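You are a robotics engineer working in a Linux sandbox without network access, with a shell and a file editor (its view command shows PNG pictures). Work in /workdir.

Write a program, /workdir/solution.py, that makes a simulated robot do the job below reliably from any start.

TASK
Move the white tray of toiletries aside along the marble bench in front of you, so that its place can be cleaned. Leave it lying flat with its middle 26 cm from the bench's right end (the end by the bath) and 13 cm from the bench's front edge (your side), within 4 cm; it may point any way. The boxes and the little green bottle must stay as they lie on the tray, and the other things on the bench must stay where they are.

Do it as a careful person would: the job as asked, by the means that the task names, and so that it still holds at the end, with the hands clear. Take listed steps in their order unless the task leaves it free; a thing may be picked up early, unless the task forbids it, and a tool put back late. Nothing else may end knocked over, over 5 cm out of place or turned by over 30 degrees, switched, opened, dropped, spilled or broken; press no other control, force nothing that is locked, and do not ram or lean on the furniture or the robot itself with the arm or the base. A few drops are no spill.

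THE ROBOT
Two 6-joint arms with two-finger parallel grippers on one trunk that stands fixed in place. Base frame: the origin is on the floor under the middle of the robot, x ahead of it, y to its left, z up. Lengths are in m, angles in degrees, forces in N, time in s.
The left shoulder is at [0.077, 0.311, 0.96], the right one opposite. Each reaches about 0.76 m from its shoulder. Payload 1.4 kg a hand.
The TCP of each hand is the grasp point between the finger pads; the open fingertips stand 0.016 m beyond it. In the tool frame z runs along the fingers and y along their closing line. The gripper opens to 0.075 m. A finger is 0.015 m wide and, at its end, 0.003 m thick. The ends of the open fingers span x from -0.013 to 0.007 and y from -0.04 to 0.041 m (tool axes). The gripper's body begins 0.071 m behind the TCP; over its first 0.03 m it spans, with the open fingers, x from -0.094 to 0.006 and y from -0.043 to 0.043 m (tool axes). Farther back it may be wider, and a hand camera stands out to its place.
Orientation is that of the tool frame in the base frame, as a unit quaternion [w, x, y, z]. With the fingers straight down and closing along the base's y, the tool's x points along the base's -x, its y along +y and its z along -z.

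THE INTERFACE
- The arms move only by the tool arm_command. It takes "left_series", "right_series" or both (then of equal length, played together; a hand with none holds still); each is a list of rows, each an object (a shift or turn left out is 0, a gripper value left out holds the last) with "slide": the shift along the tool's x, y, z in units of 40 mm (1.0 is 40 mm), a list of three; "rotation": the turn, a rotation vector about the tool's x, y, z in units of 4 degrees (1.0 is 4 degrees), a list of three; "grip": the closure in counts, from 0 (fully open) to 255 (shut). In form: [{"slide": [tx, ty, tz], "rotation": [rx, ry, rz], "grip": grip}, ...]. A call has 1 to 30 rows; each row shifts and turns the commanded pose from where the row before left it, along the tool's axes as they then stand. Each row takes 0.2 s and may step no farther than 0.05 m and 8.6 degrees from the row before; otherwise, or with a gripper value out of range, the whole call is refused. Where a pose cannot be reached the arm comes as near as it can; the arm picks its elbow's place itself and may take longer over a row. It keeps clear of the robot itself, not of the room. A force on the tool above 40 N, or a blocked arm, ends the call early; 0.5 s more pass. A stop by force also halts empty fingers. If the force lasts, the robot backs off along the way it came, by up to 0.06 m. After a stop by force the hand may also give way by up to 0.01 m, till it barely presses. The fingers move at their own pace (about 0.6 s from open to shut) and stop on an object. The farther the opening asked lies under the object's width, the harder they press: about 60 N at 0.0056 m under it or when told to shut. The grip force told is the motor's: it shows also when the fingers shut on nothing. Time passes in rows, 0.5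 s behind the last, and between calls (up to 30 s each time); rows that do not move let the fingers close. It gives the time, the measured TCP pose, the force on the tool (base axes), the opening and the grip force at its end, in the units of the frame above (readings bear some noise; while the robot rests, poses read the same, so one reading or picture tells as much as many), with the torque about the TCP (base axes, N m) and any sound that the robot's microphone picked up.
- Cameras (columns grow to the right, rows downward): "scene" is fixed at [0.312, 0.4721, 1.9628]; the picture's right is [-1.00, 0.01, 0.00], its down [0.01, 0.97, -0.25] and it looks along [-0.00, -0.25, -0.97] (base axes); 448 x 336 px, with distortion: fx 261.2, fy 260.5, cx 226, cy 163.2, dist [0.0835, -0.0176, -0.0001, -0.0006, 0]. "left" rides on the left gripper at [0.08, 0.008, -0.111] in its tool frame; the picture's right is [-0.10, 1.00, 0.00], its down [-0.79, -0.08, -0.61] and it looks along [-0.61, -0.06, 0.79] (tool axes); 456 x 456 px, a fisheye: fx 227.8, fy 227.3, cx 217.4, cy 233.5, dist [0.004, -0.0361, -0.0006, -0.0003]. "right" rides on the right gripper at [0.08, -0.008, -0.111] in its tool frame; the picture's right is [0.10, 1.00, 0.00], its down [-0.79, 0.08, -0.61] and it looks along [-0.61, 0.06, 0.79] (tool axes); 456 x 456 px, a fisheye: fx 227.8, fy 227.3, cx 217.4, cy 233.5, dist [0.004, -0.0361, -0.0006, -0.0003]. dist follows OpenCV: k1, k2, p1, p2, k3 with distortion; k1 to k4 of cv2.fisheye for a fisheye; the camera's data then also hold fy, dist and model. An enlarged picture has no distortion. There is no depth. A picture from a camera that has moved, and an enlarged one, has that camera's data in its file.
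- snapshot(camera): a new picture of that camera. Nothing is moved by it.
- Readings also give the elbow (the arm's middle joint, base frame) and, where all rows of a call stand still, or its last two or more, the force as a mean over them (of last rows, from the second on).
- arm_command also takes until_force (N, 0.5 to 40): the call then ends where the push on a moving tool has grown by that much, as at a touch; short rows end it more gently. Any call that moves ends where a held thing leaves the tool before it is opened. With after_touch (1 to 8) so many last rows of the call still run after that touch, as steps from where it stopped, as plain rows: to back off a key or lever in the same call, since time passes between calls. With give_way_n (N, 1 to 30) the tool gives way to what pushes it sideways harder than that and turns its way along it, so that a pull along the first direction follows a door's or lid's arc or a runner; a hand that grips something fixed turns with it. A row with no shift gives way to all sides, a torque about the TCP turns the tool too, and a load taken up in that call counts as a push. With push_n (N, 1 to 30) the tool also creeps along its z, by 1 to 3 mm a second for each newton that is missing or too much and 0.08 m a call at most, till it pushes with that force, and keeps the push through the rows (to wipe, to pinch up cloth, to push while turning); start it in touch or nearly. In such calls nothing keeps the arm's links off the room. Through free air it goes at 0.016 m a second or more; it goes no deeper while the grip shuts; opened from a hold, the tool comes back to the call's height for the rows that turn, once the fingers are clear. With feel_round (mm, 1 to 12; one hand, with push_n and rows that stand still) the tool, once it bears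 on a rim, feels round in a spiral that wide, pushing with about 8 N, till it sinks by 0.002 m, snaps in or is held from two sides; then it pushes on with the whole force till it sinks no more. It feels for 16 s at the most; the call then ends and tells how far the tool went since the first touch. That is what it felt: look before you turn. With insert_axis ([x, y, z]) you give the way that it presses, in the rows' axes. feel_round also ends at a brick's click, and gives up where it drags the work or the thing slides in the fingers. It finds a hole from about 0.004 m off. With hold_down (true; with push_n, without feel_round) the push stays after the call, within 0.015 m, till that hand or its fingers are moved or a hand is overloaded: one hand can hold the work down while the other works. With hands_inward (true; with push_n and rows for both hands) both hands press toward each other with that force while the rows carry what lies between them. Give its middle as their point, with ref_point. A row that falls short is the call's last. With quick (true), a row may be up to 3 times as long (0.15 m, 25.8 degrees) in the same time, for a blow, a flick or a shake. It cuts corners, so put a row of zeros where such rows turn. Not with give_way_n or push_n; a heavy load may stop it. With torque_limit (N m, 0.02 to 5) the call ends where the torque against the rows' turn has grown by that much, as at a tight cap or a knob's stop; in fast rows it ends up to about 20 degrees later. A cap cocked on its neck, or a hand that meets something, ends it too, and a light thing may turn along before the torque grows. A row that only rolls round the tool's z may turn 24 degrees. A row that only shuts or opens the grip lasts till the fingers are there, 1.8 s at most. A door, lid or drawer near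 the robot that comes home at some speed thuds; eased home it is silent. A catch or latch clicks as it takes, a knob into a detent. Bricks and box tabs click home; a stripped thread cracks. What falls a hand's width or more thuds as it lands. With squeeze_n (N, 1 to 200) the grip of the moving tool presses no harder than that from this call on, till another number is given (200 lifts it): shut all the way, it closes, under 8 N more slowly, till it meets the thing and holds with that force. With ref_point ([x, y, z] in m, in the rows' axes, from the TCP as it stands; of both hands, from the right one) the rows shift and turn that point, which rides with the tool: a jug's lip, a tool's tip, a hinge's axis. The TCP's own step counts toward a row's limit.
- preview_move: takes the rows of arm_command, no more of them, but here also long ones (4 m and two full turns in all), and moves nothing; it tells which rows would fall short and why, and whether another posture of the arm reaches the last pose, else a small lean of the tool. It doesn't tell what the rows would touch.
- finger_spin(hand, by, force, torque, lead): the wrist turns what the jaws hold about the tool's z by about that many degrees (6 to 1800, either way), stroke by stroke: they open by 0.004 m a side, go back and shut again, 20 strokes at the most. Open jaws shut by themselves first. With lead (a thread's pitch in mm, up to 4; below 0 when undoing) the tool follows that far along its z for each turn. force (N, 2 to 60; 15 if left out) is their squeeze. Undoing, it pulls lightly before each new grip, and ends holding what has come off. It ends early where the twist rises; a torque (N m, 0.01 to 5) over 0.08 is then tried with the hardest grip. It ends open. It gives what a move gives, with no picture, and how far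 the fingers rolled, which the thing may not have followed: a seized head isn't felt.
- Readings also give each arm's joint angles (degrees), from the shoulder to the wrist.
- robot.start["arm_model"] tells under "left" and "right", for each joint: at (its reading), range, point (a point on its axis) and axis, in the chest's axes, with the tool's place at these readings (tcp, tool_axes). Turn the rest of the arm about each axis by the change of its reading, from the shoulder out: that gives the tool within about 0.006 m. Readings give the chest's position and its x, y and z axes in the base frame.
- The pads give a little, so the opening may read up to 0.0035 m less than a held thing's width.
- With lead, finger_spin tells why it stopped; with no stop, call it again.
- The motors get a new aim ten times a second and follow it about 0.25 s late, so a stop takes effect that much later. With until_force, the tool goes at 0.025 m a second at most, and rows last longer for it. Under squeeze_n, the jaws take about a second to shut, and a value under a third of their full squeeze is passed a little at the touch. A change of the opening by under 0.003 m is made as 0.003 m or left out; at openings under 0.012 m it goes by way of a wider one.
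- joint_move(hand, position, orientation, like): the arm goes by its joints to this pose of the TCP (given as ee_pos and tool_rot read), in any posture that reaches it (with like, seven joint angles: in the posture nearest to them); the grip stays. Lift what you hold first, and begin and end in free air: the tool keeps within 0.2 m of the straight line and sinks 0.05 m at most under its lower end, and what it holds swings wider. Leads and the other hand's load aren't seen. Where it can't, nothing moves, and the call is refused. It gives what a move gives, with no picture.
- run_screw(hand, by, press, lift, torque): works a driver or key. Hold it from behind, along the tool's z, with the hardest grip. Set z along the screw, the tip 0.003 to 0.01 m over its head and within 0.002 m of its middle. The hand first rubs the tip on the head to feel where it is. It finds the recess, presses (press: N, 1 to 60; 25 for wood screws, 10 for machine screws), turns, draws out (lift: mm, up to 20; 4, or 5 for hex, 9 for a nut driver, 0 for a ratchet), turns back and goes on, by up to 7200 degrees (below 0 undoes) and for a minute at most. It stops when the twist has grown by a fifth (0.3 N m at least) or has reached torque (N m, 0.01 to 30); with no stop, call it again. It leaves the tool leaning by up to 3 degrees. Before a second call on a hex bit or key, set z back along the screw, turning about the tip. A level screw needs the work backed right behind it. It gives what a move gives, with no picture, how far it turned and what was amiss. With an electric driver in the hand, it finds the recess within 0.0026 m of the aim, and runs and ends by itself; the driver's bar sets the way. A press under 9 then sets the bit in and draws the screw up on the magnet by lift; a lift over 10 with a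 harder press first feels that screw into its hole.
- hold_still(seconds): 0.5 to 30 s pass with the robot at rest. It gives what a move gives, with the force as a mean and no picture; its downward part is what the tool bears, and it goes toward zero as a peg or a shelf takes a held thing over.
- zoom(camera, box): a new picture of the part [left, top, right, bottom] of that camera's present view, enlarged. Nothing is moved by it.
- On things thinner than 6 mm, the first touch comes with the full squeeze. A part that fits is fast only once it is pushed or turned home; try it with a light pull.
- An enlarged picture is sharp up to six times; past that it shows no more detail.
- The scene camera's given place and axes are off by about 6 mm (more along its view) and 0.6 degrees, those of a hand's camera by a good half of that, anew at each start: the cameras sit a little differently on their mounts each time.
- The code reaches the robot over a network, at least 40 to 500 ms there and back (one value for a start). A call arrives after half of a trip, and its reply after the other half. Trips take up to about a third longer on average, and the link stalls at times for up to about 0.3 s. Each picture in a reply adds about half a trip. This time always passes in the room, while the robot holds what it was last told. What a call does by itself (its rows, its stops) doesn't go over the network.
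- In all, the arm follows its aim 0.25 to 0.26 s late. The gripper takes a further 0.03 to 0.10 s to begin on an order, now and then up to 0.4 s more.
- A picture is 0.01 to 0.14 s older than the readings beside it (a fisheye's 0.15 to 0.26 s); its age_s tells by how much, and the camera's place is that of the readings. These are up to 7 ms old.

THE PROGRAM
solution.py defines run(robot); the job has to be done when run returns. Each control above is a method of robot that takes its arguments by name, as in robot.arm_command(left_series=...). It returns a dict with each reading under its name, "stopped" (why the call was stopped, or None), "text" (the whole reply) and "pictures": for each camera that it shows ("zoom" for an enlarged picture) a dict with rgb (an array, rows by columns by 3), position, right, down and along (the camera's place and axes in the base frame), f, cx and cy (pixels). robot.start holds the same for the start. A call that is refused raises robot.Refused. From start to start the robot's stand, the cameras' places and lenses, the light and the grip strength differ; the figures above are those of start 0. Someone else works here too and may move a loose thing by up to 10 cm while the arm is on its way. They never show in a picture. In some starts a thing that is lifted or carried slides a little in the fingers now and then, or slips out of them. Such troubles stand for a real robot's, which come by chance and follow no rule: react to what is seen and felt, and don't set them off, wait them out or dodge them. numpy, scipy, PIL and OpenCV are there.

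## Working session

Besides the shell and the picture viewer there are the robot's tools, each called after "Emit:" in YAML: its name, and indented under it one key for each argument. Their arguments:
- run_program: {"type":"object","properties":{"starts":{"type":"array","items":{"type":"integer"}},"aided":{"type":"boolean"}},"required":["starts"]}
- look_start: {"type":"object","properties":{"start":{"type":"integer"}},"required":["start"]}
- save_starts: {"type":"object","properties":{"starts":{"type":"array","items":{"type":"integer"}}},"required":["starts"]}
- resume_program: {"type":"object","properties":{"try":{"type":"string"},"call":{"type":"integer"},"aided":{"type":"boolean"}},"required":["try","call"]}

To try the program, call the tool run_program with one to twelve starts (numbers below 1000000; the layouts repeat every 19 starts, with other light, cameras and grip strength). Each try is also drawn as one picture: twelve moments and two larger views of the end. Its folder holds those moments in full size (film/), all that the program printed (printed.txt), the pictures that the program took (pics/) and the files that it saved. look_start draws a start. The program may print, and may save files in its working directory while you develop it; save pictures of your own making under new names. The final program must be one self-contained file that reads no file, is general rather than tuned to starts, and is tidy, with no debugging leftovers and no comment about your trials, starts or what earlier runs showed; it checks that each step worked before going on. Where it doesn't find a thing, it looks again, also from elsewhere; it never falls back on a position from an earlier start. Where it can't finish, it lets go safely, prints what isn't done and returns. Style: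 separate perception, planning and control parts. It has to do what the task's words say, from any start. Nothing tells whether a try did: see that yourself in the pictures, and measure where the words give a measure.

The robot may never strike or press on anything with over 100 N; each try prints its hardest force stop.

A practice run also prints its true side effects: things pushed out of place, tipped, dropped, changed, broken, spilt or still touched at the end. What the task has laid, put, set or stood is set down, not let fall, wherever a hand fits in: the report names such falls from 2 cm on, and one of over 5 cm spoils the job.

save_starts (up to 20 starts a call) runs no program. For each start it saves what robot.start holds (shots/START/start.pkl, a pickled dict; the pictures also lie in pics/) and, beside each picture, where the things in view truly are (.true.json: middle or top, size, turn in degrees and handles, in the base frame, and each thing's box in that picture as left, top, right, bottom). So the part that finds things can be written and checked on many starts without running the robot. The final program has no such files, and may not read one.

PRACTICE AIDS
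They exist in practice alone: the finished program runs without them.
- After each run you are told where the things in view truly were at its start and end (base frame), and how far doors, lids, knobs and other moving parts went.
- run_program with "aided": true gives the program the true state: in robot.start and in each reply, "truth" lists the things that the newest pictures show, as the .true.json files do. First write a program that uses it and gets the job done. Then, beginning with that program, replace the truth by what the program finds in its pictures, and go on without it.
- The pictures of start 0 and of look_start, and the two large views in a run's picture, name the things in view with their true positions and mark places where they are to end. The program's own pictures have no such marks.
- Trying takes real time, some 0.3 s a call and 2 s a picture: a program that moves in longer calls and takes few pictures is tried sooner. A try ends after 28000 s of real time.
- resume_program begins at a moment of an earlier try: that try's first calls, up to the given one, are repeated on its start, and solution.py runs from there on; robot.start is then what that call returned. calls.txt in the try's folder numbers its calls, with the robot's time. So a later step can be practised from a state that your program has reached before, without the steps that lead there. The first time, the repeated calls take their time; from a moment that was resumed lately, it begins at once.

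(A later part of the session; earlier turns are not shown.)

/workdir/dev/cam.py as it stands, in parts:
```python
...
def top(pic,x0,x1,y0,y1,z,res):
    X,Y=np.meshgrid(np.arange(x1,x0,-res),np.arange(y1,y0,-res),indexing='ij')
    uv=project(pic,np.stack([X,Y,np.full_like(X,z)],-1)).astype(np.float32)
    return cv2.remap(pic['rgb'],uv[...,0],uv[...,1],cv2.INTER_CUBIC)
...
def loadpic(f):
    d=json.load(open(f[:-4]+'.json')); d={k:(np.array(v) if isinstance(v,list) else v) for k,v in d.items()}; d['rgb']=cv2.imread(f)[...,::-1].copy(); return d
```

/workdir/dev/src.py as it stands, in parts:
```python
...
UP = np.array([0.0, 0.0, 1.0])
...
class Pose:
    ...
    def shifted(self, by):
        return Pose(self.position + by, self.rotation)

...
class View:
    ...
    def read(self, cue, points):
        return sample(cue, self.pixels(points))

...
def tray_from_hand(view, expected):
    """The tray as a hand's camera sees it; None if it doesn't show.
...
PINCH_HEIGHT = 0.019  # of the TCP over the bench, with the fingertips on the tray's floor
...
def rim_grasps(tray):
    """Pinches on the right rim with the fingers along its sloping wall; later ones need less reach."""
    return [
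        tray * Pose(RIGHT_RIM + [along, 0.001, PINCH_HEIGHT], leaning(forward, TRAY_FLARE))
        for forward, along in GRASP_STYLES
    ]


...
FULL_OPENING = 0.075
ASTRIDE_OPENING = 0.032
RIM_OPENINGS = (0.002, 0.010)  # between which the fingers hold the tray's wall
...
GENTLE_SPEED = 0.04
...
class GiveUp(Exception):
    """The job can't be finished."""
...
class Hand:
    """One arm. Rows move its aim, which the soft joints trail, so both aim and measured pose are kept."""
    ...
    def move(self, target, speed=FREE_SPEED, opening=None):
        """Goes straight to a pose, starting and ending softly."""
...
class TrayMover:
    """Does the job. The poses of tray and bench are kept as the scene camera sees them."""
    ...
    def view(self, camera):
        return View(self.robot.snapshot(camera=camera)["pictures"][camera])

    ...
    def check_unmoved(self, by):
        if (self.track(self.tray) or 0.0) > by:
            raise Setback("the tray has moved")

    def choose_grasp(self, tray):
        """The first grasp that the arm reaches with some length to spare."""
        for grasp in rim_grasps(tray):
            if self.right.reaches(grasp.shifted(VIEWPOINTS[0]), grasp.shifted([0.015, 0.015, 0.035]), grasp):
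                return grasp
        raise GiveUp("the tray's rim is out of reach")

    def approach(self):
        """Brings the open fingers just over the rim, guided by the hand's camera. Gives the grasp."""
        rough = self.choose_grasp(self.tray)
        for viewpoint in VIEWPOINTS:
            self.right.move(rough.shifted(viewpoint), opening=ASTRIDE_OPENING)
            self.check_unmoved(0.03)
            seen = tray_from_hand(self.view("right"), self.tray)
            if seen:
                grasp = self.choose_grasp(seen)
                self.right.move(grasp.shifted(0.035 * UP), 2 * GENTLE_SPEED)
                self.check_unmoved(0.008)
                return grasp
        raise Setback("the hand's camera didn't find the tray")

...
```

View /workdir/dev/o.png

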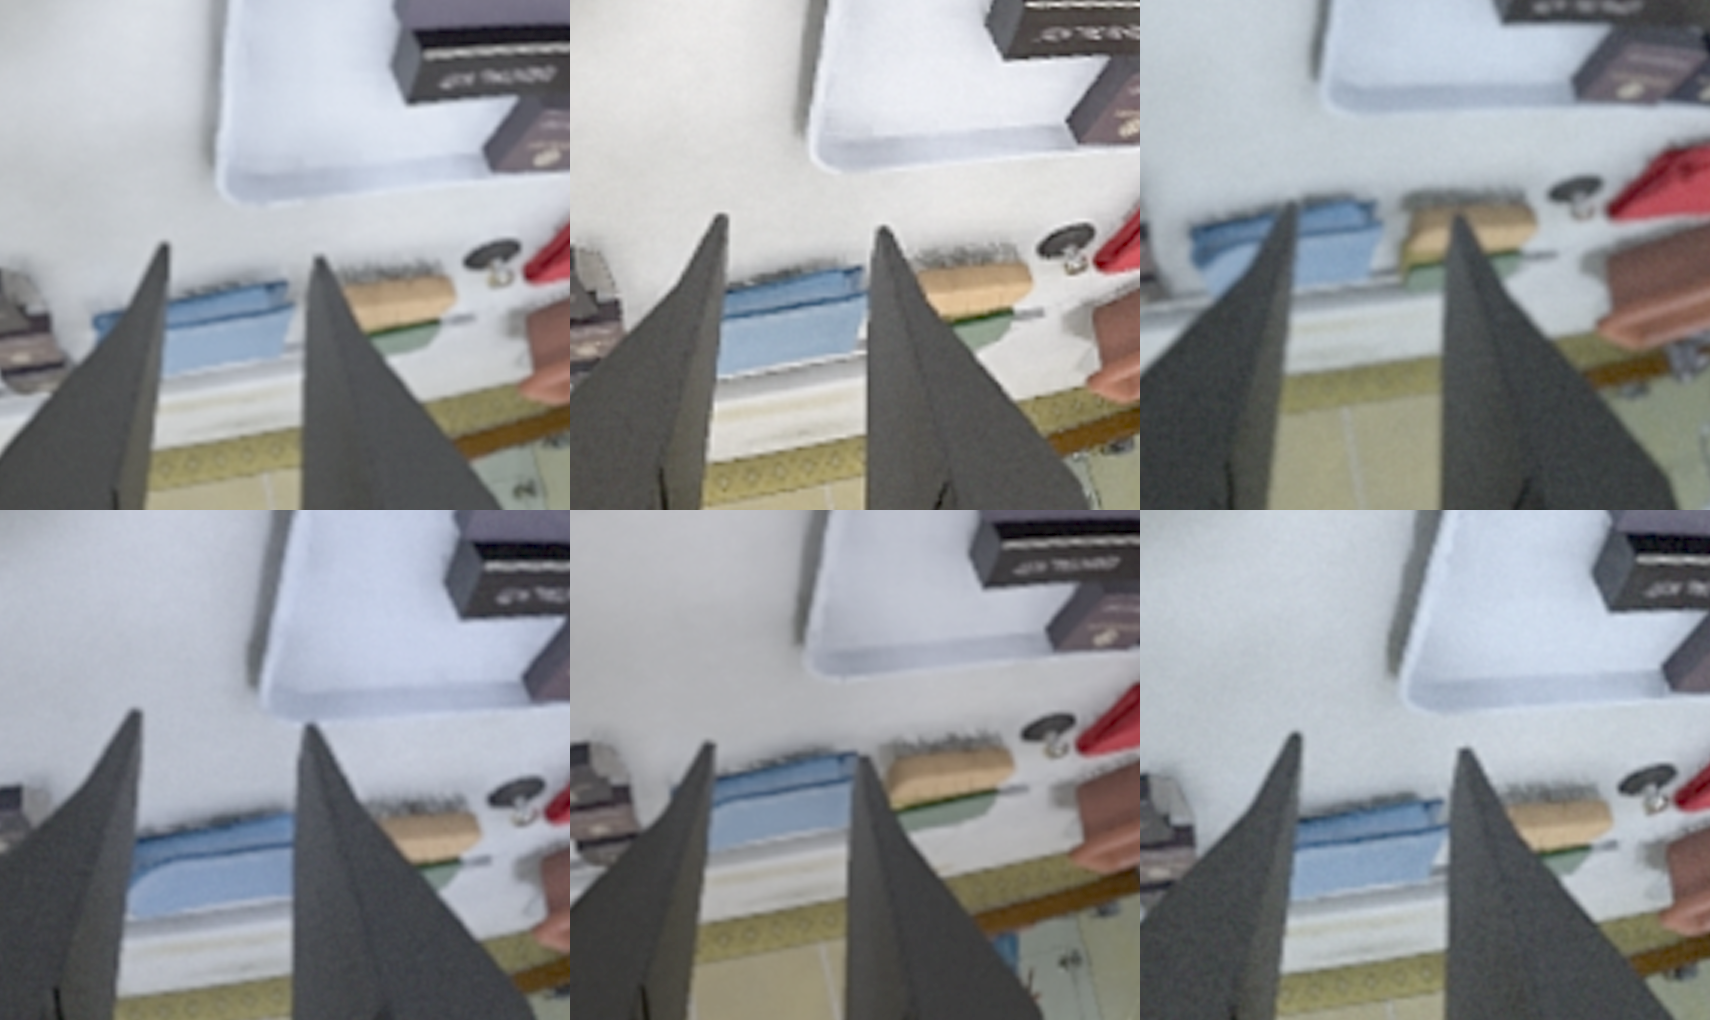

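```bash
cd /workdir && cat > dev/e6.py <<'EOF'
import sys,re,glob; sys.path.insert(0,'dev')
from src import *
def nums(s): return [float(x) for x in re.findall(r'-?\d+\.?\d*',s)]
for run in sys.argv[1:]:
    L=open(run+'/dev.txt').read().split('\n')
    h=[i for i,l in enumerate(L) if 'see hand' in l]
    k=[i for i,l in enumerate(L) if ' w ' in l and ' r ' in l and nums(l.split(' w ')[1])[0]<15][0]
    hi=[i for i in h if i<k][-1]; n=nums(L[hi])
    seen=Pose(np.array(n[:3])/1000,Rotation.from_rotvec(n[3:6],degrees=True))
    g=rim_grasps(seen)[0].position*1000
    pre=[l for l in L[:k] if ' pos ' in l][-1]; c=np.array(nums(pre.split('pos')[1])[:3])
    c2=np.array(nums(L[k+1].split('pos')[1])[:3])
    print(run[5:],'rot',n[3:6],'share',n[6],'contact-grasp',np.round(c-g,1),'pinched-grasp',np.round(c2-g,1),'w',nums(L[k+1].split(' w ')[1])[0])
EOF
python3 dev/e6.py runs/01[012]_start*; python3 - <<'EOF'
import json
for t in json.load(open('/workdir/shots/0/pics/000_scene.true.json'))['things']:
    if t['name'] in('comb box','dental kit box','shower cap box','amenity tray'): print({k:v for k,v in t.items() if k!='box'})
EOF
cat > dev/e7.py <<'EOF'
import sys,glob; sys.path.insert(0,'dev')
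import cam,numpy as np,cv2
from PIL import Image
T=[]
for run in sys.argv[1:]:
    fs=sorted(glob.glob(run+'/pics/*_scene.png'))
    a,b=[cam.top(cam.loadpic(f),0.3,0.9,-0.5,0.7,0.8,0.004).astype(np.float32) for f in (fs[0],fs[-1])]
    d=np.clip(128+(b-a)*1.0,0,255).astype(np.uint8).copy(); cv2.putText(d,run.split('start')[1],(3,14),0,0.5,(255,255,0),1); T.append(d)
while len(T)%5: T.append(T[0]*0)
Image.fromarray(np.vstack([np.hstack(T[i:i+5]) for i in range(0,len(T),5)])).save('dev/o.png')
EOF
python3 dev/e7.py runs/01[012]_start*
```

```text
010_start11 rot [-3.5, 1.9, 0.3] share 0.92 contact-grasp [1.1 0.8 3.7] pinched-grasp [4.8 3.4 0.9] w 4.8
010_start2 rot [0.8, -2.7, -0.2] share 0.9 contact-grasp [ 1.9  0.4 -2.9] pinched-grasp [ 4.4  2.6 -5.2] w 4.5
011_start200 rot [-0.6, -1.7, 4.3] share 0.9 contact-grasp [2.5 2.7 3.3] pinched-grasp [4.5 4.9 1.5] w 4.3
011_start201 rot [-3.0, 1.8, 0.3] share 0.93 contact-grasp [0.8 3.1 5.5] pinched-grasp [5.6 6.  3.5] w 4.3
011_start202 rot [1.5, 1.0, -0.7] share 0.88 contact-grasp [2.1 1.5 1.5] pinched-grasp [ 4.5  1.9 -0.7] w 4.7
011_start203 rot [0.8, -1.0, -1.1] share 0.93 contact-grasp [1.5 0.6 1.9] pinched-grasp [ 6.   4.1 -0.7] w 4.4
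011_start204 rot [0.9, 0.9, -0.8] share 0.9 contact-grasp [1.8 1.6 3.8] pinched-grasp [6.3 6.2 1.2] w 4.4
011_start205 rot [0.2, -0.6, -0.1] share 0.9 contact-grasp [2.1 0.6 1.6] pinched-grasp [ 5.   5.5 -0.6] w 4.3
011_start206 rot [-2.3, 0.4, 1.0] share 0.91 contact-grasp [ 1.7  3.6 -1.3] pinched-grasp [ 5.1  6.5 -4.4] w 4.6
011_start207 rot [2.3, -2.2, -2.5] share 0.89 contact-grasp [ 0.2  2.8 -1. ] pinched-grasp [ 3.7  5.3 -3.4] w 4.6
011_start208 rot [0.1, 1.9, -0.2] share 0.91 contact-grasp [1.5 1.3 2.5] pinched-grasp [3.6 1.8 0.1] w 4.9
011_start209 rot [-0.4, 1.3, 0.7] share 0.9 contact-grasp [1.8 1.5 6.4] pinched-grasp [3.3 2.2 3.7] w 4.9
012_start12 rot [1.4, 0.4, -0.8] share 0.9 contact-grasp [1.5 2.2 6.4] pinched-grasp [5.2 5.  3.8] w 4.5
012_start13 rot [0.6, -0.7, -0.8] share 0.9 contact-grasp [ 3.4  1.4 -1. ] pinched-grasp [ 6.7  4.6 -2.9] w 4.3
012_start14 rot [0.9, 0.9, -1.6] share 0.9 contact-grasp [2.2 1.7 0.9] pinched-grasp [ 4.9  3.4 -0.9] w 4.6
012_start15 rot [0.1, -0.0, -0.5] share 0.85 contact-grasp [2.2 2.  0.9] pinched-grasp [ 5.9  5.  -1.7] w 4.6
012_start16 rot [-2.2, -0.0, 1.4] share 0.92 contact-grasp [1.6 2.6 6.4] pinched-grasp [4.  2.2 3.5] w 5.1
012_start17 rot [2.6, -1.6, -2.3] share 0.9 contact-grasp [ 1.5  0.5 -2.7] pinched-grasp [ 4.8  1.6 -4.7] w 4.7
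012_start18 rot [0.5, 2.0, -0.3] share 0.89 contact-grasp [1.3 2.5 6.3] pinched-grasp [5.8 6.  4.1] w 4.2
012_start210 rot [1.8, -1.1, 2.1] share 0.86 contact-grasp [ 4.7  5.6 15. ] pinched-grasp [2.  3.5 6.7] w 0.0
012_start211 rot [0.8, -3.0, 0.2] share 0.89 contact-grasp [1.6 0.8 3.7] pinched-grasp [3.7 3.  1.1] w 4.4
012_start212 rot [1.9, 4.2, -3.1] share 0.9 contact-grasp [1.3 1.9 8.8] pinched-grasp [5.6 5.9 6.4] w 4.4
012_start7 rot [3.2, -4.2, -0.8] share 0.9 contact-grasp [ 2.2  0.9 -3.4] pinched-grasp [ 5.   3.1 -5.3] w 4.8
012_start8 rot [0.5, 1.8, 0.7] share 0.9 contact-grasp [2.  2.7 5.6] pinched-grasp [5.5 3.5 2.8] w 4.8
{'name': 'amenity tray', 'centre': [0.47, 0.15, 0.808], 'size': [0.284, 0.178, 0.016], 'yaw': -90.0, 'tilt': 0, 'foot_top_z': [0.8, 0.816]}
{'name': 'comb box', 'centre': [0.42, 0.161, 0.808], 'size': [0.19, 0.04, 0.011], 'yaw': -86.0, 'tilt': 0, 'foot_top_z': [0.803, 0.814]}
{'name': 'dental kit box', 'centre': [0.458, 0.169, 0.813], 'size': [0.19, 0.03, 0.02], 'yaw': -86.0, 'tilt': 0, 'foot_top_z': [0.803, 0.823]}
{'name': 'shower cap box', 'centre': [0.521, 0.17, 0.811], 'size': [0.052, 0.053, 0.016], 'yaw': -95.0, 'tilt': 0, 'foot_top_z': [0.803, 0.819]}
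{'name': 'shower cap box', 'centre': [0.705, -0.115, 0.808], 'size': [0.052, 0.053, 0.016], 'yaw': -94.0, 'tilt': 0, 'foot_top_z': [0.8, 0.816]}
```

View /workdir/dev/o.png

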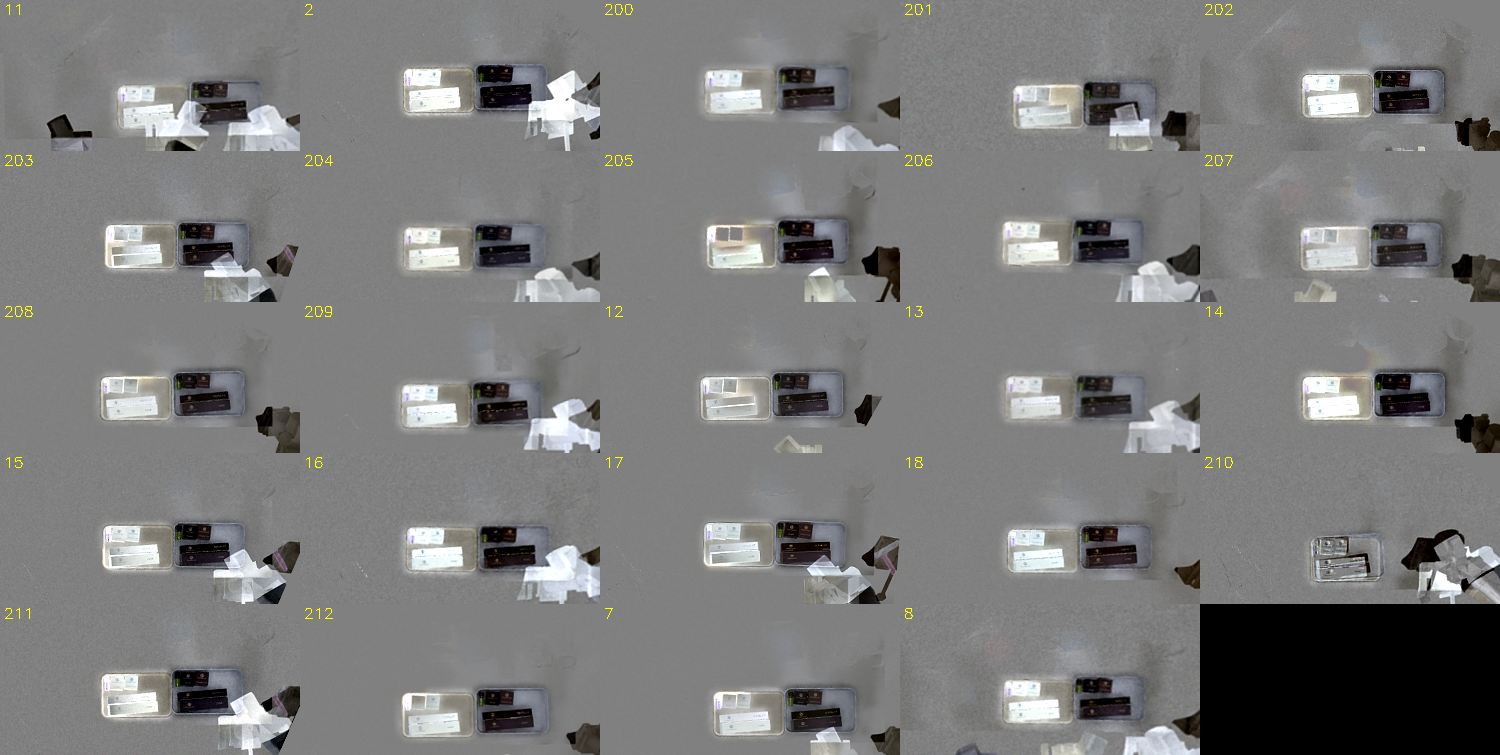

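```bash
cd /workdir && cp dev/src.py dev/src_v1.py && python3 - <<'EOF'
s=open('dev/src.py').read()
s=s.replace('''ASTRIDE_OPENING = 0.032''','''ASTRIDE_OPENING = 0.048''')
s=s.replace('''RIGHT_RIM + [along, 0.001, PINCH_HEIGHT]''','''RIGHT_RIM + [along, -0.003, PINCH_HEIGHT]''')
s=s.replace('''                grasp = self.choose_grasp(seen)
                self.right.move(grasp.shifted(0.035 * UP), 2 * GENTLE_SPEED)
                self.check_unmoved(0.008)
                return grasp
''','''                self.right.move(self.choose_grasp(seen).shifted(0.035 * UP), 2 * GENTLE_SPEED)
                self.check_unmoved(0.008)
                return self.choose_grasp(tray_from_hand(self.view("right"), seen) or seen)
''')
open('dev/src.py','w').write(s)
EOF
cat > dev/tail2.py <<'EOF'
_fd=Hand.feel_down
def _f(self,d):
    _fd(self,d); self.robot.snapshot(camera='right')
Hand.feel_down=_f
def _s(self): raise GiveUp('test')
TrayMover.slide=_s
TrayMover.let_go=lambda self:None
EOF
cat dev/src.py dev/tail.py dev/tail2.py > solution.py
```

```text
(no output)
```

Emit:
run_program:
  starts: [210,212,7,200,11,17]
  aided: true

```text
start 210: the program ran to its end; ended at 26 s after 21 calls; force stops 0; side effects: tray is still touched; picture: runs/013_start210/film.png
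truly, at the start (base frame, m): amenity tray middle [0.47, 0.1, 0.808], turned -90.0 degrees; front strip top [0.478, 0.122, 0.8], turned -90.0 degrees; comb box flap middle [0.412, 0.21, 0.806], turned to 62.0 degrees (shut 0.0, open 88.0); dental kit box flap middle [0.45, 0.214, 0.813], turned to 0.0 degrees (shut 0.0, open 88.0); comb box middle [0.42, 0.111, 0.808], turned -86.0 degrees; dental kit box middle [0.458, 0.119, 0.813], turned -86.0 degrees; shampoo miniature middle [0.515, 0.217, 0.813], turned -90.0 degrees; empty soap box flap middle [0.635, -0.142, 0.804], turned to 62.0 degrees (shut 0.0, open 88.0); empty soap box middle [0.637, -0.175, 0.808], turned -87.0 degrees; lid middle [0.537, 0.216, 0.813], turned -90.0 degrees; shower cap box middle [0.521, 0.12, 0.811], turned -95.0 degrees; soap box middle [0.52, 0.176, 0.811], turned -95.0 degrees; shower cap box middle [0.705, -0.165, 0.808], turned -94.0 degrees; tumbler middle [0.695, -0.28, 0.846], turned -90.0 degrees; shower cap box flap middle [0.707, -0.138, 0.808], turned to 0.0 degrees (shut 0.0, open 88.0); toilet roll on the holder middle [0.473, -0.32, 0.604], turned -90.0 degrees
truly, at the end (base frame, m): amenity tray middle [0.471, 0.104, 0.808], turned -90.0 degrees; front strip top [0.478, 0.122, 0.8], turned -90.0 degrees; dental kit box middle [0.458, 0.123, 0.813], turned -85.0 degrees; comb box middle [0.42, 0.114, 0.809], turned -86.0 degrees; shower cap box middle [0.521, 0.125, 0.811], turned -95.0 degrees; empty soap box flap middle [0.635, -0.142, 0.804], turned to 62.0 degrees (shut 0.0, open 88.0); empty soap box middle [0.637, -0.175, 0.808], turned -87.0 degrees; soap box middle [0.52, 0.18, 0.811], turned -94.0 degrees; nail brush middle [0.695, 0.08, 0.817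], turned -96.0 degrees; shower cap box flap middle [0.707, -0.138, 0.808], turned to 0.0 degrees (shut 0.0, open 88.0); dental kit box flap middle [0.45, 0.218, 0.814], turned to 0.0 degrees (shut 0.0, open 88.0); shampoo miniature middle [0.514, 0.22, 0.814], turned -91.0 degrees; shower cap box middle [0.705, -0.165, 0.808], turned -94.0 degrees; comb box flap middle [0.412, 0.214, 0.806], turned to 62.0 degrees (shut 0.0, open 88.0); lid middle [0.537, 0.219, 0.814], turned -91.0 degrees; glass cloth middle [0.745, -0.047, 0.811], its own corners [[0.684, 0.014, 0.803], [0.68, 0.003, 0.808], [0.666, -0.006, 0.811], [0.687, 0.015, 0.818]], 28% lying open
truly, parts that move: comb box flap turns from 0 (shut) to 88 (open) degrees: 62 at the start, 62 to 62 on the way, 62 at the end; dental kit box flap turns from 0 (shut) to 88 (open) degrees: 0 at the start, 0 to 0 on the way, 0 at the end; empty soap box flap turns from 0 (shut) to 88 (open) degrees: 62 at the start, 62 to 62 on the way, 62 at the end; shower cap box flap turns from 0 (shut) to 88 (open) degrees: 0 at the start, 0 to 0 on the way, 0 at the end
Not done, the tray isn't known to be in its place: test.

start 212: the program ran to its end; ended at 24 s after 19 calls; force stops 0; side effects: tray is still touched; picture: runs/013_start212/film.png
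truly, at the start (base frame, m): amenity tray middle [0.47, 0.15, 0.808], turned -90.0 degrees; front strip top [0.478, 0.172, 0.8], turned -90.0 degrees; comb box flap middle [0.412, 0.26, 0.806], turned to 62.0 degrees (shut 0.0, open 88.0); comb box middle [0.42, 0.161, 0.808], turned -86.0 degrees; shampoo miniature middle [0.515, 0.267, 0.813], turned -90.0 degrees; dental kit box middle [0.458, 0.169, 0.813], turned -86.0 degrees; lid middle [0.537, 0.266, 0.813], turned -90.0 degrees; soap box middle [0.52, 0.226, 0.811], turned -95.0 degrees; shower cap box middle [0.521, 0.17, 0.811], turned -95.0 degrees; empty soap box flap middle [0.635, -0.092, 0.804], turned to 62.0 degrees (shut 0.0, open 88.0); empty soap box middle [0.637, -0.125, 0.808], turned -87.0 degrees
truly, at the end (base frame, m): amenity tray middle [0.471, 0.15, 0.808], turned -90.0 degrees; front strip top [0.478, 0.172, 0.8], turned -90.0 degrees; comb box middle [0.42, 0.161, 0.808], turned -86.0 degrees; dental kit box middle [0.458, 0.169, 0.813], turned -85.0 degrees; shower cap box middle [0.521, 0.171, 0.811], turned -95.0 degrees; empty soap box flap middle [0.635, -0.092, 0.804], turned to 62.0 degrees (shut 0.0, open 88.0); soap box middle [0.52, 0.227, 0.811], turned -95.0 degrees; empty soap box middle [0.637, -0.125, 0.808], turned -87.0 degrees; comb box flap middle [0.413, 0.26, 0.806], turned to 62.0 degrees (shut 0.0, open 88.0); shampoo miniature middle [0.515, 0.266, 0.813], turned -91.0 degrees; nail brush middle [0.695, 0.13, 0.817], turned -96.0 degrees; shower cap box flap middle [0.707, -0.088, 0.808], turned to 0.0 degrees (shut 0.0, open 88.0); lid middle [0.537, 0.266, 0.813], turned -91.0 degrees; shower cap box middle [0.705, -0.115, 0.808], turned -94.0 degrees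; glass cloth middle [0.745, 0.003, 0.811], its own corners [[0.684, 0.064, 0.803], [0.68, 0.053, 0.808], [0.666, 0.044, 0.811], [0.687, 0.065, 0.818]], 28% lying open; basin plug middle [0.69, 0.215, 0.813], turned -90.0 degrees
truly, parts that move: comb box flap turns from 0 (shut) to 88 (open) degrees: 62 at the start, 62 to 62 on the way, 62 at the end; empty soap box flap turns from 0 (shut) to 88 (open) degrees: 62 at the start, 62 to 62 on the way, 62 at the end; shower cap box flap turns from 0 (shut) to 88 (open) degrees: 0 at the start, 0 to 0 on the way, 0 at the end
Not done, the tray isn't known to be in its place: test.

start 7: the program ran to its end; ended at 23 s after 20 calls; force stops 0; side effects: tray is still touched; picture: runs/013_start7/film.png
truly, at the start (base frame, m): amenity tray middle [0.47, 0.1, 0.808], turned -90.0 degrees; front strip top [0.478, 0.122, 0.8], turned -90.0 degrees; comb box flap middle [0.412, 0.21, 0.806], turned to 62.0 degrees (shut 0.0, open 88.0); dental kit box flap middle [0.45, 0.214, 0.813], turned to 0.0 degrees (shut 0.0, open 88.0); comb box middle [0.42, 0.111, 0.808], turned -86.0 degrees; dental kit box middle [0.458, 0.119, 0.813], turned -86.0 degrees; shampoo miniature middle [0.515, 0.217, 0.813], turned -90.0 degrees; empty soap box middle [0.637, -0.175, 0.808], turned -87.0 degrees; empty soap box flap middle [0.635, -0.142, 0.804], turned to 62.0 degrees (shut 0.0, open 88.0); lid middle [0.537, 0.216, 0.813], turned -90.0 degrees; shower cap box middle [0.521, 0.12, 0.811], turned -95.0 degrees; soap box middle [0.52, 0.176, 0.811], turned -95.0 degrees; tumbler middle [0.695, -0.28, 0.846], turned -90.0 degrees; shower cap box middle [0.705, -0.165, 0.808], turned -94.0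 degrees; toilet roll on the holder middle [0.473, -0.32, 0.604], turned -90.0 degrees; shower cap box flap middle [0.707, -0.138, 0.808], turned to 0.0 degrees (shut 0.0, open 88.0)
truly, at the end (base frame, m): amenity tray middle [0.47, 0.098, 0.808], turned -90.0 degrees; front strip top [0.478, 0.122, 0.8], turned -90.0 degrees; comb box middle [0.42, 0.109, 0.808], turned -86.0 degrees; dental kit box middle [0.457, 0.118, 0.813], turned -85.0 degrees; shower cap box middle [0.52, 0.119, 0.811], turned -95.0 degrees; empty soap box flap middle [0.635, -0.142, 0.804], turned to 62.0 degrees (shut 0.0, open 88.0); empty soap box middle [0.637, -0.175, 0.808], turned -87.0 degrees; soap box middle [0.519, 0.175, 0.811], turned -95.0 degrees; dental kit box flap middle [0.45, 0.213, 0.813], turned to 0.0 degrees (shut 0.0, open 88.0); comb box flap middle [0.412, 0.208, 0.806], turned to 62.0 degrees (shut 0.0, open 88.0); shower cap box flap middle [0.707, -0.138, 0.808], turned to 0.0 degrees (shut 0.0, open 88.0); nail brush middle [0.695, 0.08, 0.817], turned -96.0 degrees; shampoo miniature middle [0.514, 0.215, 0.813], turned -91.0 degrees; lid middle [0.536, 0.214, 0.813], turned -91.0 degrees; shower cap box middle [0.705, -0.165, 0.808], turned -94.0 degrees; glass cloth middle [0.745, -0.047, 0.811], its own corners [[0.684, 0.014, 0.803], [0.68, 0.003, 0.808], [0.666, -0.006, 0.811], [0.687, 0.015, 0.818]], 28% lying open
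truly, parts that move: comb box flap turns from 0 (shut) to 88 (open) degrees: 62 at the start, 62 to 62 on the way, 62 at the end; dental kit box flap turns from 0 (shut) to 88 (open) degrees: 0 at the start, 0 to 0 on the way, 0 at the end; empty soap box flap turns from 0 (shut) to 88 (open) degrees: 62 at the start, 62 to 62 on the way, 62 at the end; shower cap box flap turns from 0 (shut) to 88 (open) degrees: 0 at the start, 0 to 0 on the way, 0 at the end
Not done, the tray isn't known to be in its place: test.

start 200: the program ran to its end; ended at 25 s after 21 calls; force stops 0; side effects: tray is still touched; picture: runs/013_start200/film.png
truly, at the start (base frame, m): amenity tray middle [0.52, 0.15, 0.808], turned -90.0 degrees; front strip top [0.528, 0.172, 0.8], turned -90.0 degrees; comb box middle [0.47, 0.161, 0.808], turned -86.0 degrees; shampoo miniature middle [0.565, 0.266, 0.813], turned -90.0 degrees; dental kit box middle [0.508, 0.169, 0.813], turned -86.0 degrees; lid middle [0.587, 0.266, 0.813], turned -90.0 degrees; soap box middle [0.57, 0.226, 0.811], turned -95.0 degrees; shower cap box middle [0.571, 0.17, 0.811], turned -95.0 degrees
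truly, at the end (base frame, m): amenity tray middle [0.52, 0.148, 0.808], turned -90.0 degrees; front strip top [0.528, 0.172, 0.8], turned -90.0 degrees; dental kit box middle [0.508, 0.167, 0.813], turned -85.0 degrees; comb box middle [0.47, 0.159, 0.808], turned -86.0 degrees; shower cap box middle [0.571, 0.168, 0.811], turned -95.0 degrees; empty soap box flap middle [0.685, -0.092, 0.804], turned to 62.0 degrees (shut 0.0, open 88.0); empty soap box middle [0.687, -0.125, 0.808], turned -87.0 degrees; soap box middle [0.57, 0.224, 0.811], turned -95.0 degrees; shower cap box flap middle [0.757, -0.088, 0.808], turned to 0.0 degrees (shut 0.0, open 88.0); nail brush middle [0.745, 0.13, 0.817], turned -96.0 degrees; shampoo miniature middle [0.565, 0.264, 0.813], turned -91.0 degrees; shower cap box middle [0.755, -0.115, 0.808], turned -94.0 degrees; lid middle [0.587, 0.263, 0.813], turned -91.0 degrees; glass cloth middle [0.795, 0.003, 0.811], its own corners [[0.734, 0.064, 0.803], [0.73, 0.053, 0.808], [0.716, 0.044, 0.811], [0.737, 0.065, 0.818]], 28% lying open; basin plug middle [0.74, 0.215, 0.813], turned -90.0 degrees; soap wrapper middle [0.784, -0.169, 0.807], its own corners [[0.755, -0.145, 0.8], [0.754, -0.193, 0.8], [0.814, -0.194, 0.8], [0.815, -0.146, 0.8]], 70% lying open
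truly, parts that move: empty soap box flap turns from 0 (shut) to 88 (open) degrees: 62 at the start, 62 to 62 on the way, 62 at the end; shower cap box flap turns from 0 (shut) to 88 (open) degrees: 0 at the start, 0 to 0 on the way, 0 at the end; comb box flap turns from 0 (shut) to 88 (open) degrees: 62 at the start, 62 to 62 on the way, 62 at the end
Not done, the tray isn't known to be in its place: test.

start 11: the program ran to its end; ended at 29 s after 21 calls; force stops 0; side effects: tray is still touched; picture: runs/013_start11/film.png
truly, at the start (base frame, m): amenity tray middle [0.47, 0.1, 0.808], turned -90.0 degrees; front strip top [0.478, 0.122, 0.8], turned -90.0 degrees; comb box middle [0.42, 0.111, 0.808], turned -86.0 degrees; comb box flap middle [0.412, 0.21, 0.806], turned to 62.0 degrees (shut 0.0, open 88.0); dental kit box middle [0.458, 0.119, 0.813], turned -86.0 degrees; shower cap box middle [0.521, 0.12, 0.811], turned -95.0 degrees; soap box middle [0.52, 0.176, 0.811], turned -95.0 degrees; shampoo miniature middle [0.515, 0.217, 0.813], turned -90.0 degrees; lid middle [0.537, 0.216, 0.813], turned -90.0 degrees; empty soap box flap middle [0.635, -0.142, 0.804], turned to 62.0 degrees (shut 0.0, open 88.0); empty soap box middle [0.637, -0.175, 0.808], turned -87.0 degrees; nail brush middle [0.695, 0.08, 0.817], turned -96.0 degrees; basin plug middle [0.69, 0.165, 0.813], turned -90.0 degrees; toilet cloth middle [0.673, 0.259, 0.812], its own corners [[0.626, 0.316, 0.803], [0.621, 0.307, 0.808], [0.605, 0.299, 0.81], [0.624, 0.316, 0.82]], 28% lying open; shower cap box middle [0.705, -0.165, 0.808], turned -94.0 degrees; tumbler middle [0.695, -0.28, 0.846], turned -90.0 degrees
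truly, at the end (base frame, m): amenity tray middle [0.471, 0.093, 0.808], turned -90.0 degrees; front strip top [0.478, 0.122, 0.8], turned -90.0 degrees; dental kit box middle [0.458, 0.113, 0.813], turned -85.0 degrees; comb box middle [0.42, 0.105, 0.808], turned -85.0 degrees; shower cap box middle [0.521, 0.115, 0.811], turned -95.0 degrees; empty soap box flap middle [0.635, -0.142, 0.804], turned to 62.0 degrees (shut 0.0, open 88.0); empty soap box middle [0.637, -0.175, 0.808], turned -87.0 degrees; soap box middle [0.519, 0.171, 0.811], turned -94.0 degrees; nail brush middle [0.695, 0.08, 0.817], turned -96.0 degrees; comb box flap middle [0.412, 0.204, 0.806], turned to 62.0 degrees (shut 0.0, open 88.0); shampoo miniature middle [0.514, 0.21, 0.814], turned -92.0 degrees; shower cap box middle [0.705, -0.165, 0.808], turned -94.0 degrees; lid middle [0.537, 0.209, 0.813], turned -92.0 degrees; glass cloth middle [0.745, -0.047, 0.811], its own corners [[0.684, 0.014, 0.803], [0.68, 0.003, 0.808], [0.666, -0.006, 0.811], [0.687, 0.015, 0.818]], 28% lying open; basin plug middle [0.69, 0.165, 0.813], turned -90.0 degrees; soap wrapper middle [0.734, -0.219, 0.807], its own corners [[0.705, -0.194, 0.8], [0.704, -0.243, 0.8], [0.764, -0.244, 0.8], [0.765, -0.196, 0.8]], 70% lying open
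truly, parts that move: comb box flap turns from 0 (shut) to 88 (open) degrees: 62 at the start, 62 to 62 on the way, 62 at the end; empty soap box flap turns from 0 (shut) to 88 (open) degrees: 62 at the start, 62 to 62 on the way, 62 at the end
Not done, the tray isn't known to be in its place: test.

start 17: the program ran to its end; ended at 28 s after 22 calls; force stops 0; side effects: tray is still touched; picture: runs/013_start17/film.png
truly, at the start (base frame, m): amenity tray middle [0.52, 0.15, 0.808], turned -90.0 degrees; front strip top [0.528, 0.172, 0.8], turned -90.0 degrees; comb box flap middle [0.462, 0.26, 0.806], turned to 62.0 degrees (shut 0.0, open 88.0); comb box middle [0.47, 0.161, 0.808], turned -86.0 degrees; shampoo miniature middle [0.565, 0.266, 0.813], turned -90.0 degrees; lid middle [0.587, 0.266, 0.813], turned -90.0 degrees; dental kit box middle [0.508, 0.169, 0.813], turned -86.0 degrees; soap box middle [0.57, 0.226, 0.811], turned -95.0 degrees
truly, at the end (base frame, m): amenity tray middle [0.52, 0.146, 0.808], turned -90.0 degrees; front strip top [0.528, 0.172, 0.8], turned -90.0 degrees; dental kit box middle [0.508, 0.166, 0.813], turned -85.0 degrees; comb box middle [0.47, 0.158, 0.809], turned -86.0 degrees; shower cap box middle [0.571, 0.167, 0.811], turned -95.0 degrees; empty soap box flap middle [0.685, -0.092, 0.804], turned to 62.0 degrees (shut 0.0, open 88.0); empty soap box middle [0.687, -0.125, 0.808], turned -87.0 degrees; soap box middle [0.57, 0.223, 0.811], turned -95.0 degrees; shower cap box flap middle [0.757, -0.088, 0.808], turned to 0.0 degrees (shut 0.0, open 88.0); nail brush middle [0.745, 0.13, 0.817], turned -96.0 degrees; comb box flap middle [0.462, 0.257, 0.806], turned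 to 62.0 degrees (shut 0.0, open 88.0); shampoo miniature middle [0.565, 0.263, 0.813], turned -91.0 degrees; shower cap box middle [0.755, -0.115, 0.808], turned -94.0 degrees; lid middle [0.587, 0.262, 0.813], turned -91.0 degrees; glass cloth middle [0.795, 0.003, 0.811], its own corners [[0.734, 0.064, 0.803], [0.73, 0.053, 0.808], [0.716, 0.044, 0.811], [0.737, 0.065, 0.818]], 28% lying open; basin plug middle [0.74, 0.215, 0.813], turned -90.0 degrees
truly, parts that move: comb box flap turns from 0 (shut) to 88 (open) degrees: 62 at the start, 62 to 62 on the way, 62 at the end; empty soap box flap turns from 0 (shut) to 88 (open) degrees: 62 at the start, 62 to 62 on the way, 62 at the end; shower cap box flap turns from 0 (shut) to 88 (open) degrees: 0 at the start, 0 to 0 on the way, 0 at the end
Not done, the tray isn't known to be in its place: test.
```

```bash
cd /workdir && python3 dev/e6.py runs/013_start*; grep -H "see hand" runs/013_*/dev.txt | cut -c10-; cat > dev/e8.py <<'EOF'
import sys; sys.path.insert(0,'dev')
import cam, glob, cv2, numpy as np
from PIL import Image
tiles=[]
for k in (-2,-1):
  for run in sys.argv[1:]:
    f=sorted(x for x in glob.glob(run+'/pics/*_right.png') if '000_' not in x)[k]
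    img=cam.loadpic(f)['rgb'][40:320,130:400].copy(); cv2.putText(img,run.split('start')[1],(3,14),0,0.5,(255,0,0),1)
    tiles.append(img)
n=len(sys.argv)-1
Image.fromarray(np.vstack([np.hstack(tiles[i:i+n]) for i in range(0,len(tiles),n)])).save('dev/o.png')
EOF
python3 dev/e8.py runs/013_start*
```

```text
013_start11 rot [-3.2, 1.7, 0.5] share 0.6 contact-grasp [-0.1 -4.9  3.8] pinched-grasp [ 3.  -0.7  0.1] w 4.4
013_start17 rot [2.7, -1.8, -2.1] share 0.61 contact-grasp [ 4.5 -2.9  0.5] pinched-grasp [ 8.2 -1.  -3.3] w 4.7
013_start200 rot [-0.7, -1.6, 4.4] share 0.63 contact-grasp [3.4 1.9 4.5] pinched-grasp [5.8 5.4 2.4] w 4.0
013_start210 rot [1.9, -1.3, 1.8] share 0.58 contact-grasp [-1.7  5.9  3.5] pinched-grasp [0.6 6.4 0.1] w 4.6
013_start212 rot [2.5, 4.1, -3.2] share 0.58 contact-grasp [-4.5  5.3  8.3] pinched-grasp [-1.5  8.4  4. ] w 4.4
013_start7 rot [3.7, -4.9, -0.3] share 0.66 contact-grasp [2.6 1.3 5.2] pinched-grasp [4.6 2.4 1.3] w 4.7
start11/dev.txt:   see hand [468.8  89.3 782.4] [-3.2  1.8  0.5] 0.92
start11/dev.txt:   see hand [470.7  95.2 785.8] [-3.2  1.7  0.5] 0.60
start17/dev.txt:   see hand [524.1 156.  818.7] [ 2.3 -1.5 -2.4] 0.87
start17/dev.txt:   see hand [520.1 160.2 817.5] [ 2.7 -1.8 -2.1] 0.61
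start200/dev.txt:   see hand [510.1 148.8 800.3] [-0.8 -1.5  4.2] 0.91
start200/dev.txt:   see hand [508.6 148.7 800.4] [-0.7 -1.6  4.4] 0.63
start210/dev.txt:   see hand [472.3 112.  811.8] [ 1.6 -0.8  1.7] 0.85
start210/dev.txt:   see hand [474.9 108.2 810.7] [ 1.9 -1.3  1.8] 0.58
start212/dev.txt:   see hand [464.5 145.1 791.3] [ 1.9  4.2 -3.1] 0.90
start212/dev.txt:   see hand [470.4 141.3 795.8] [ 2.5  4.1 -3.2] 0.58
start7/dev.txt:   see hand [463.8 114.7 829.9] [ 3.1 -4.2 -0.7] 0.86
start7/dev.txt:   see hand [459.8 116.1 825.2] [ 3.7 -4.9 -0.3] 0.66
```

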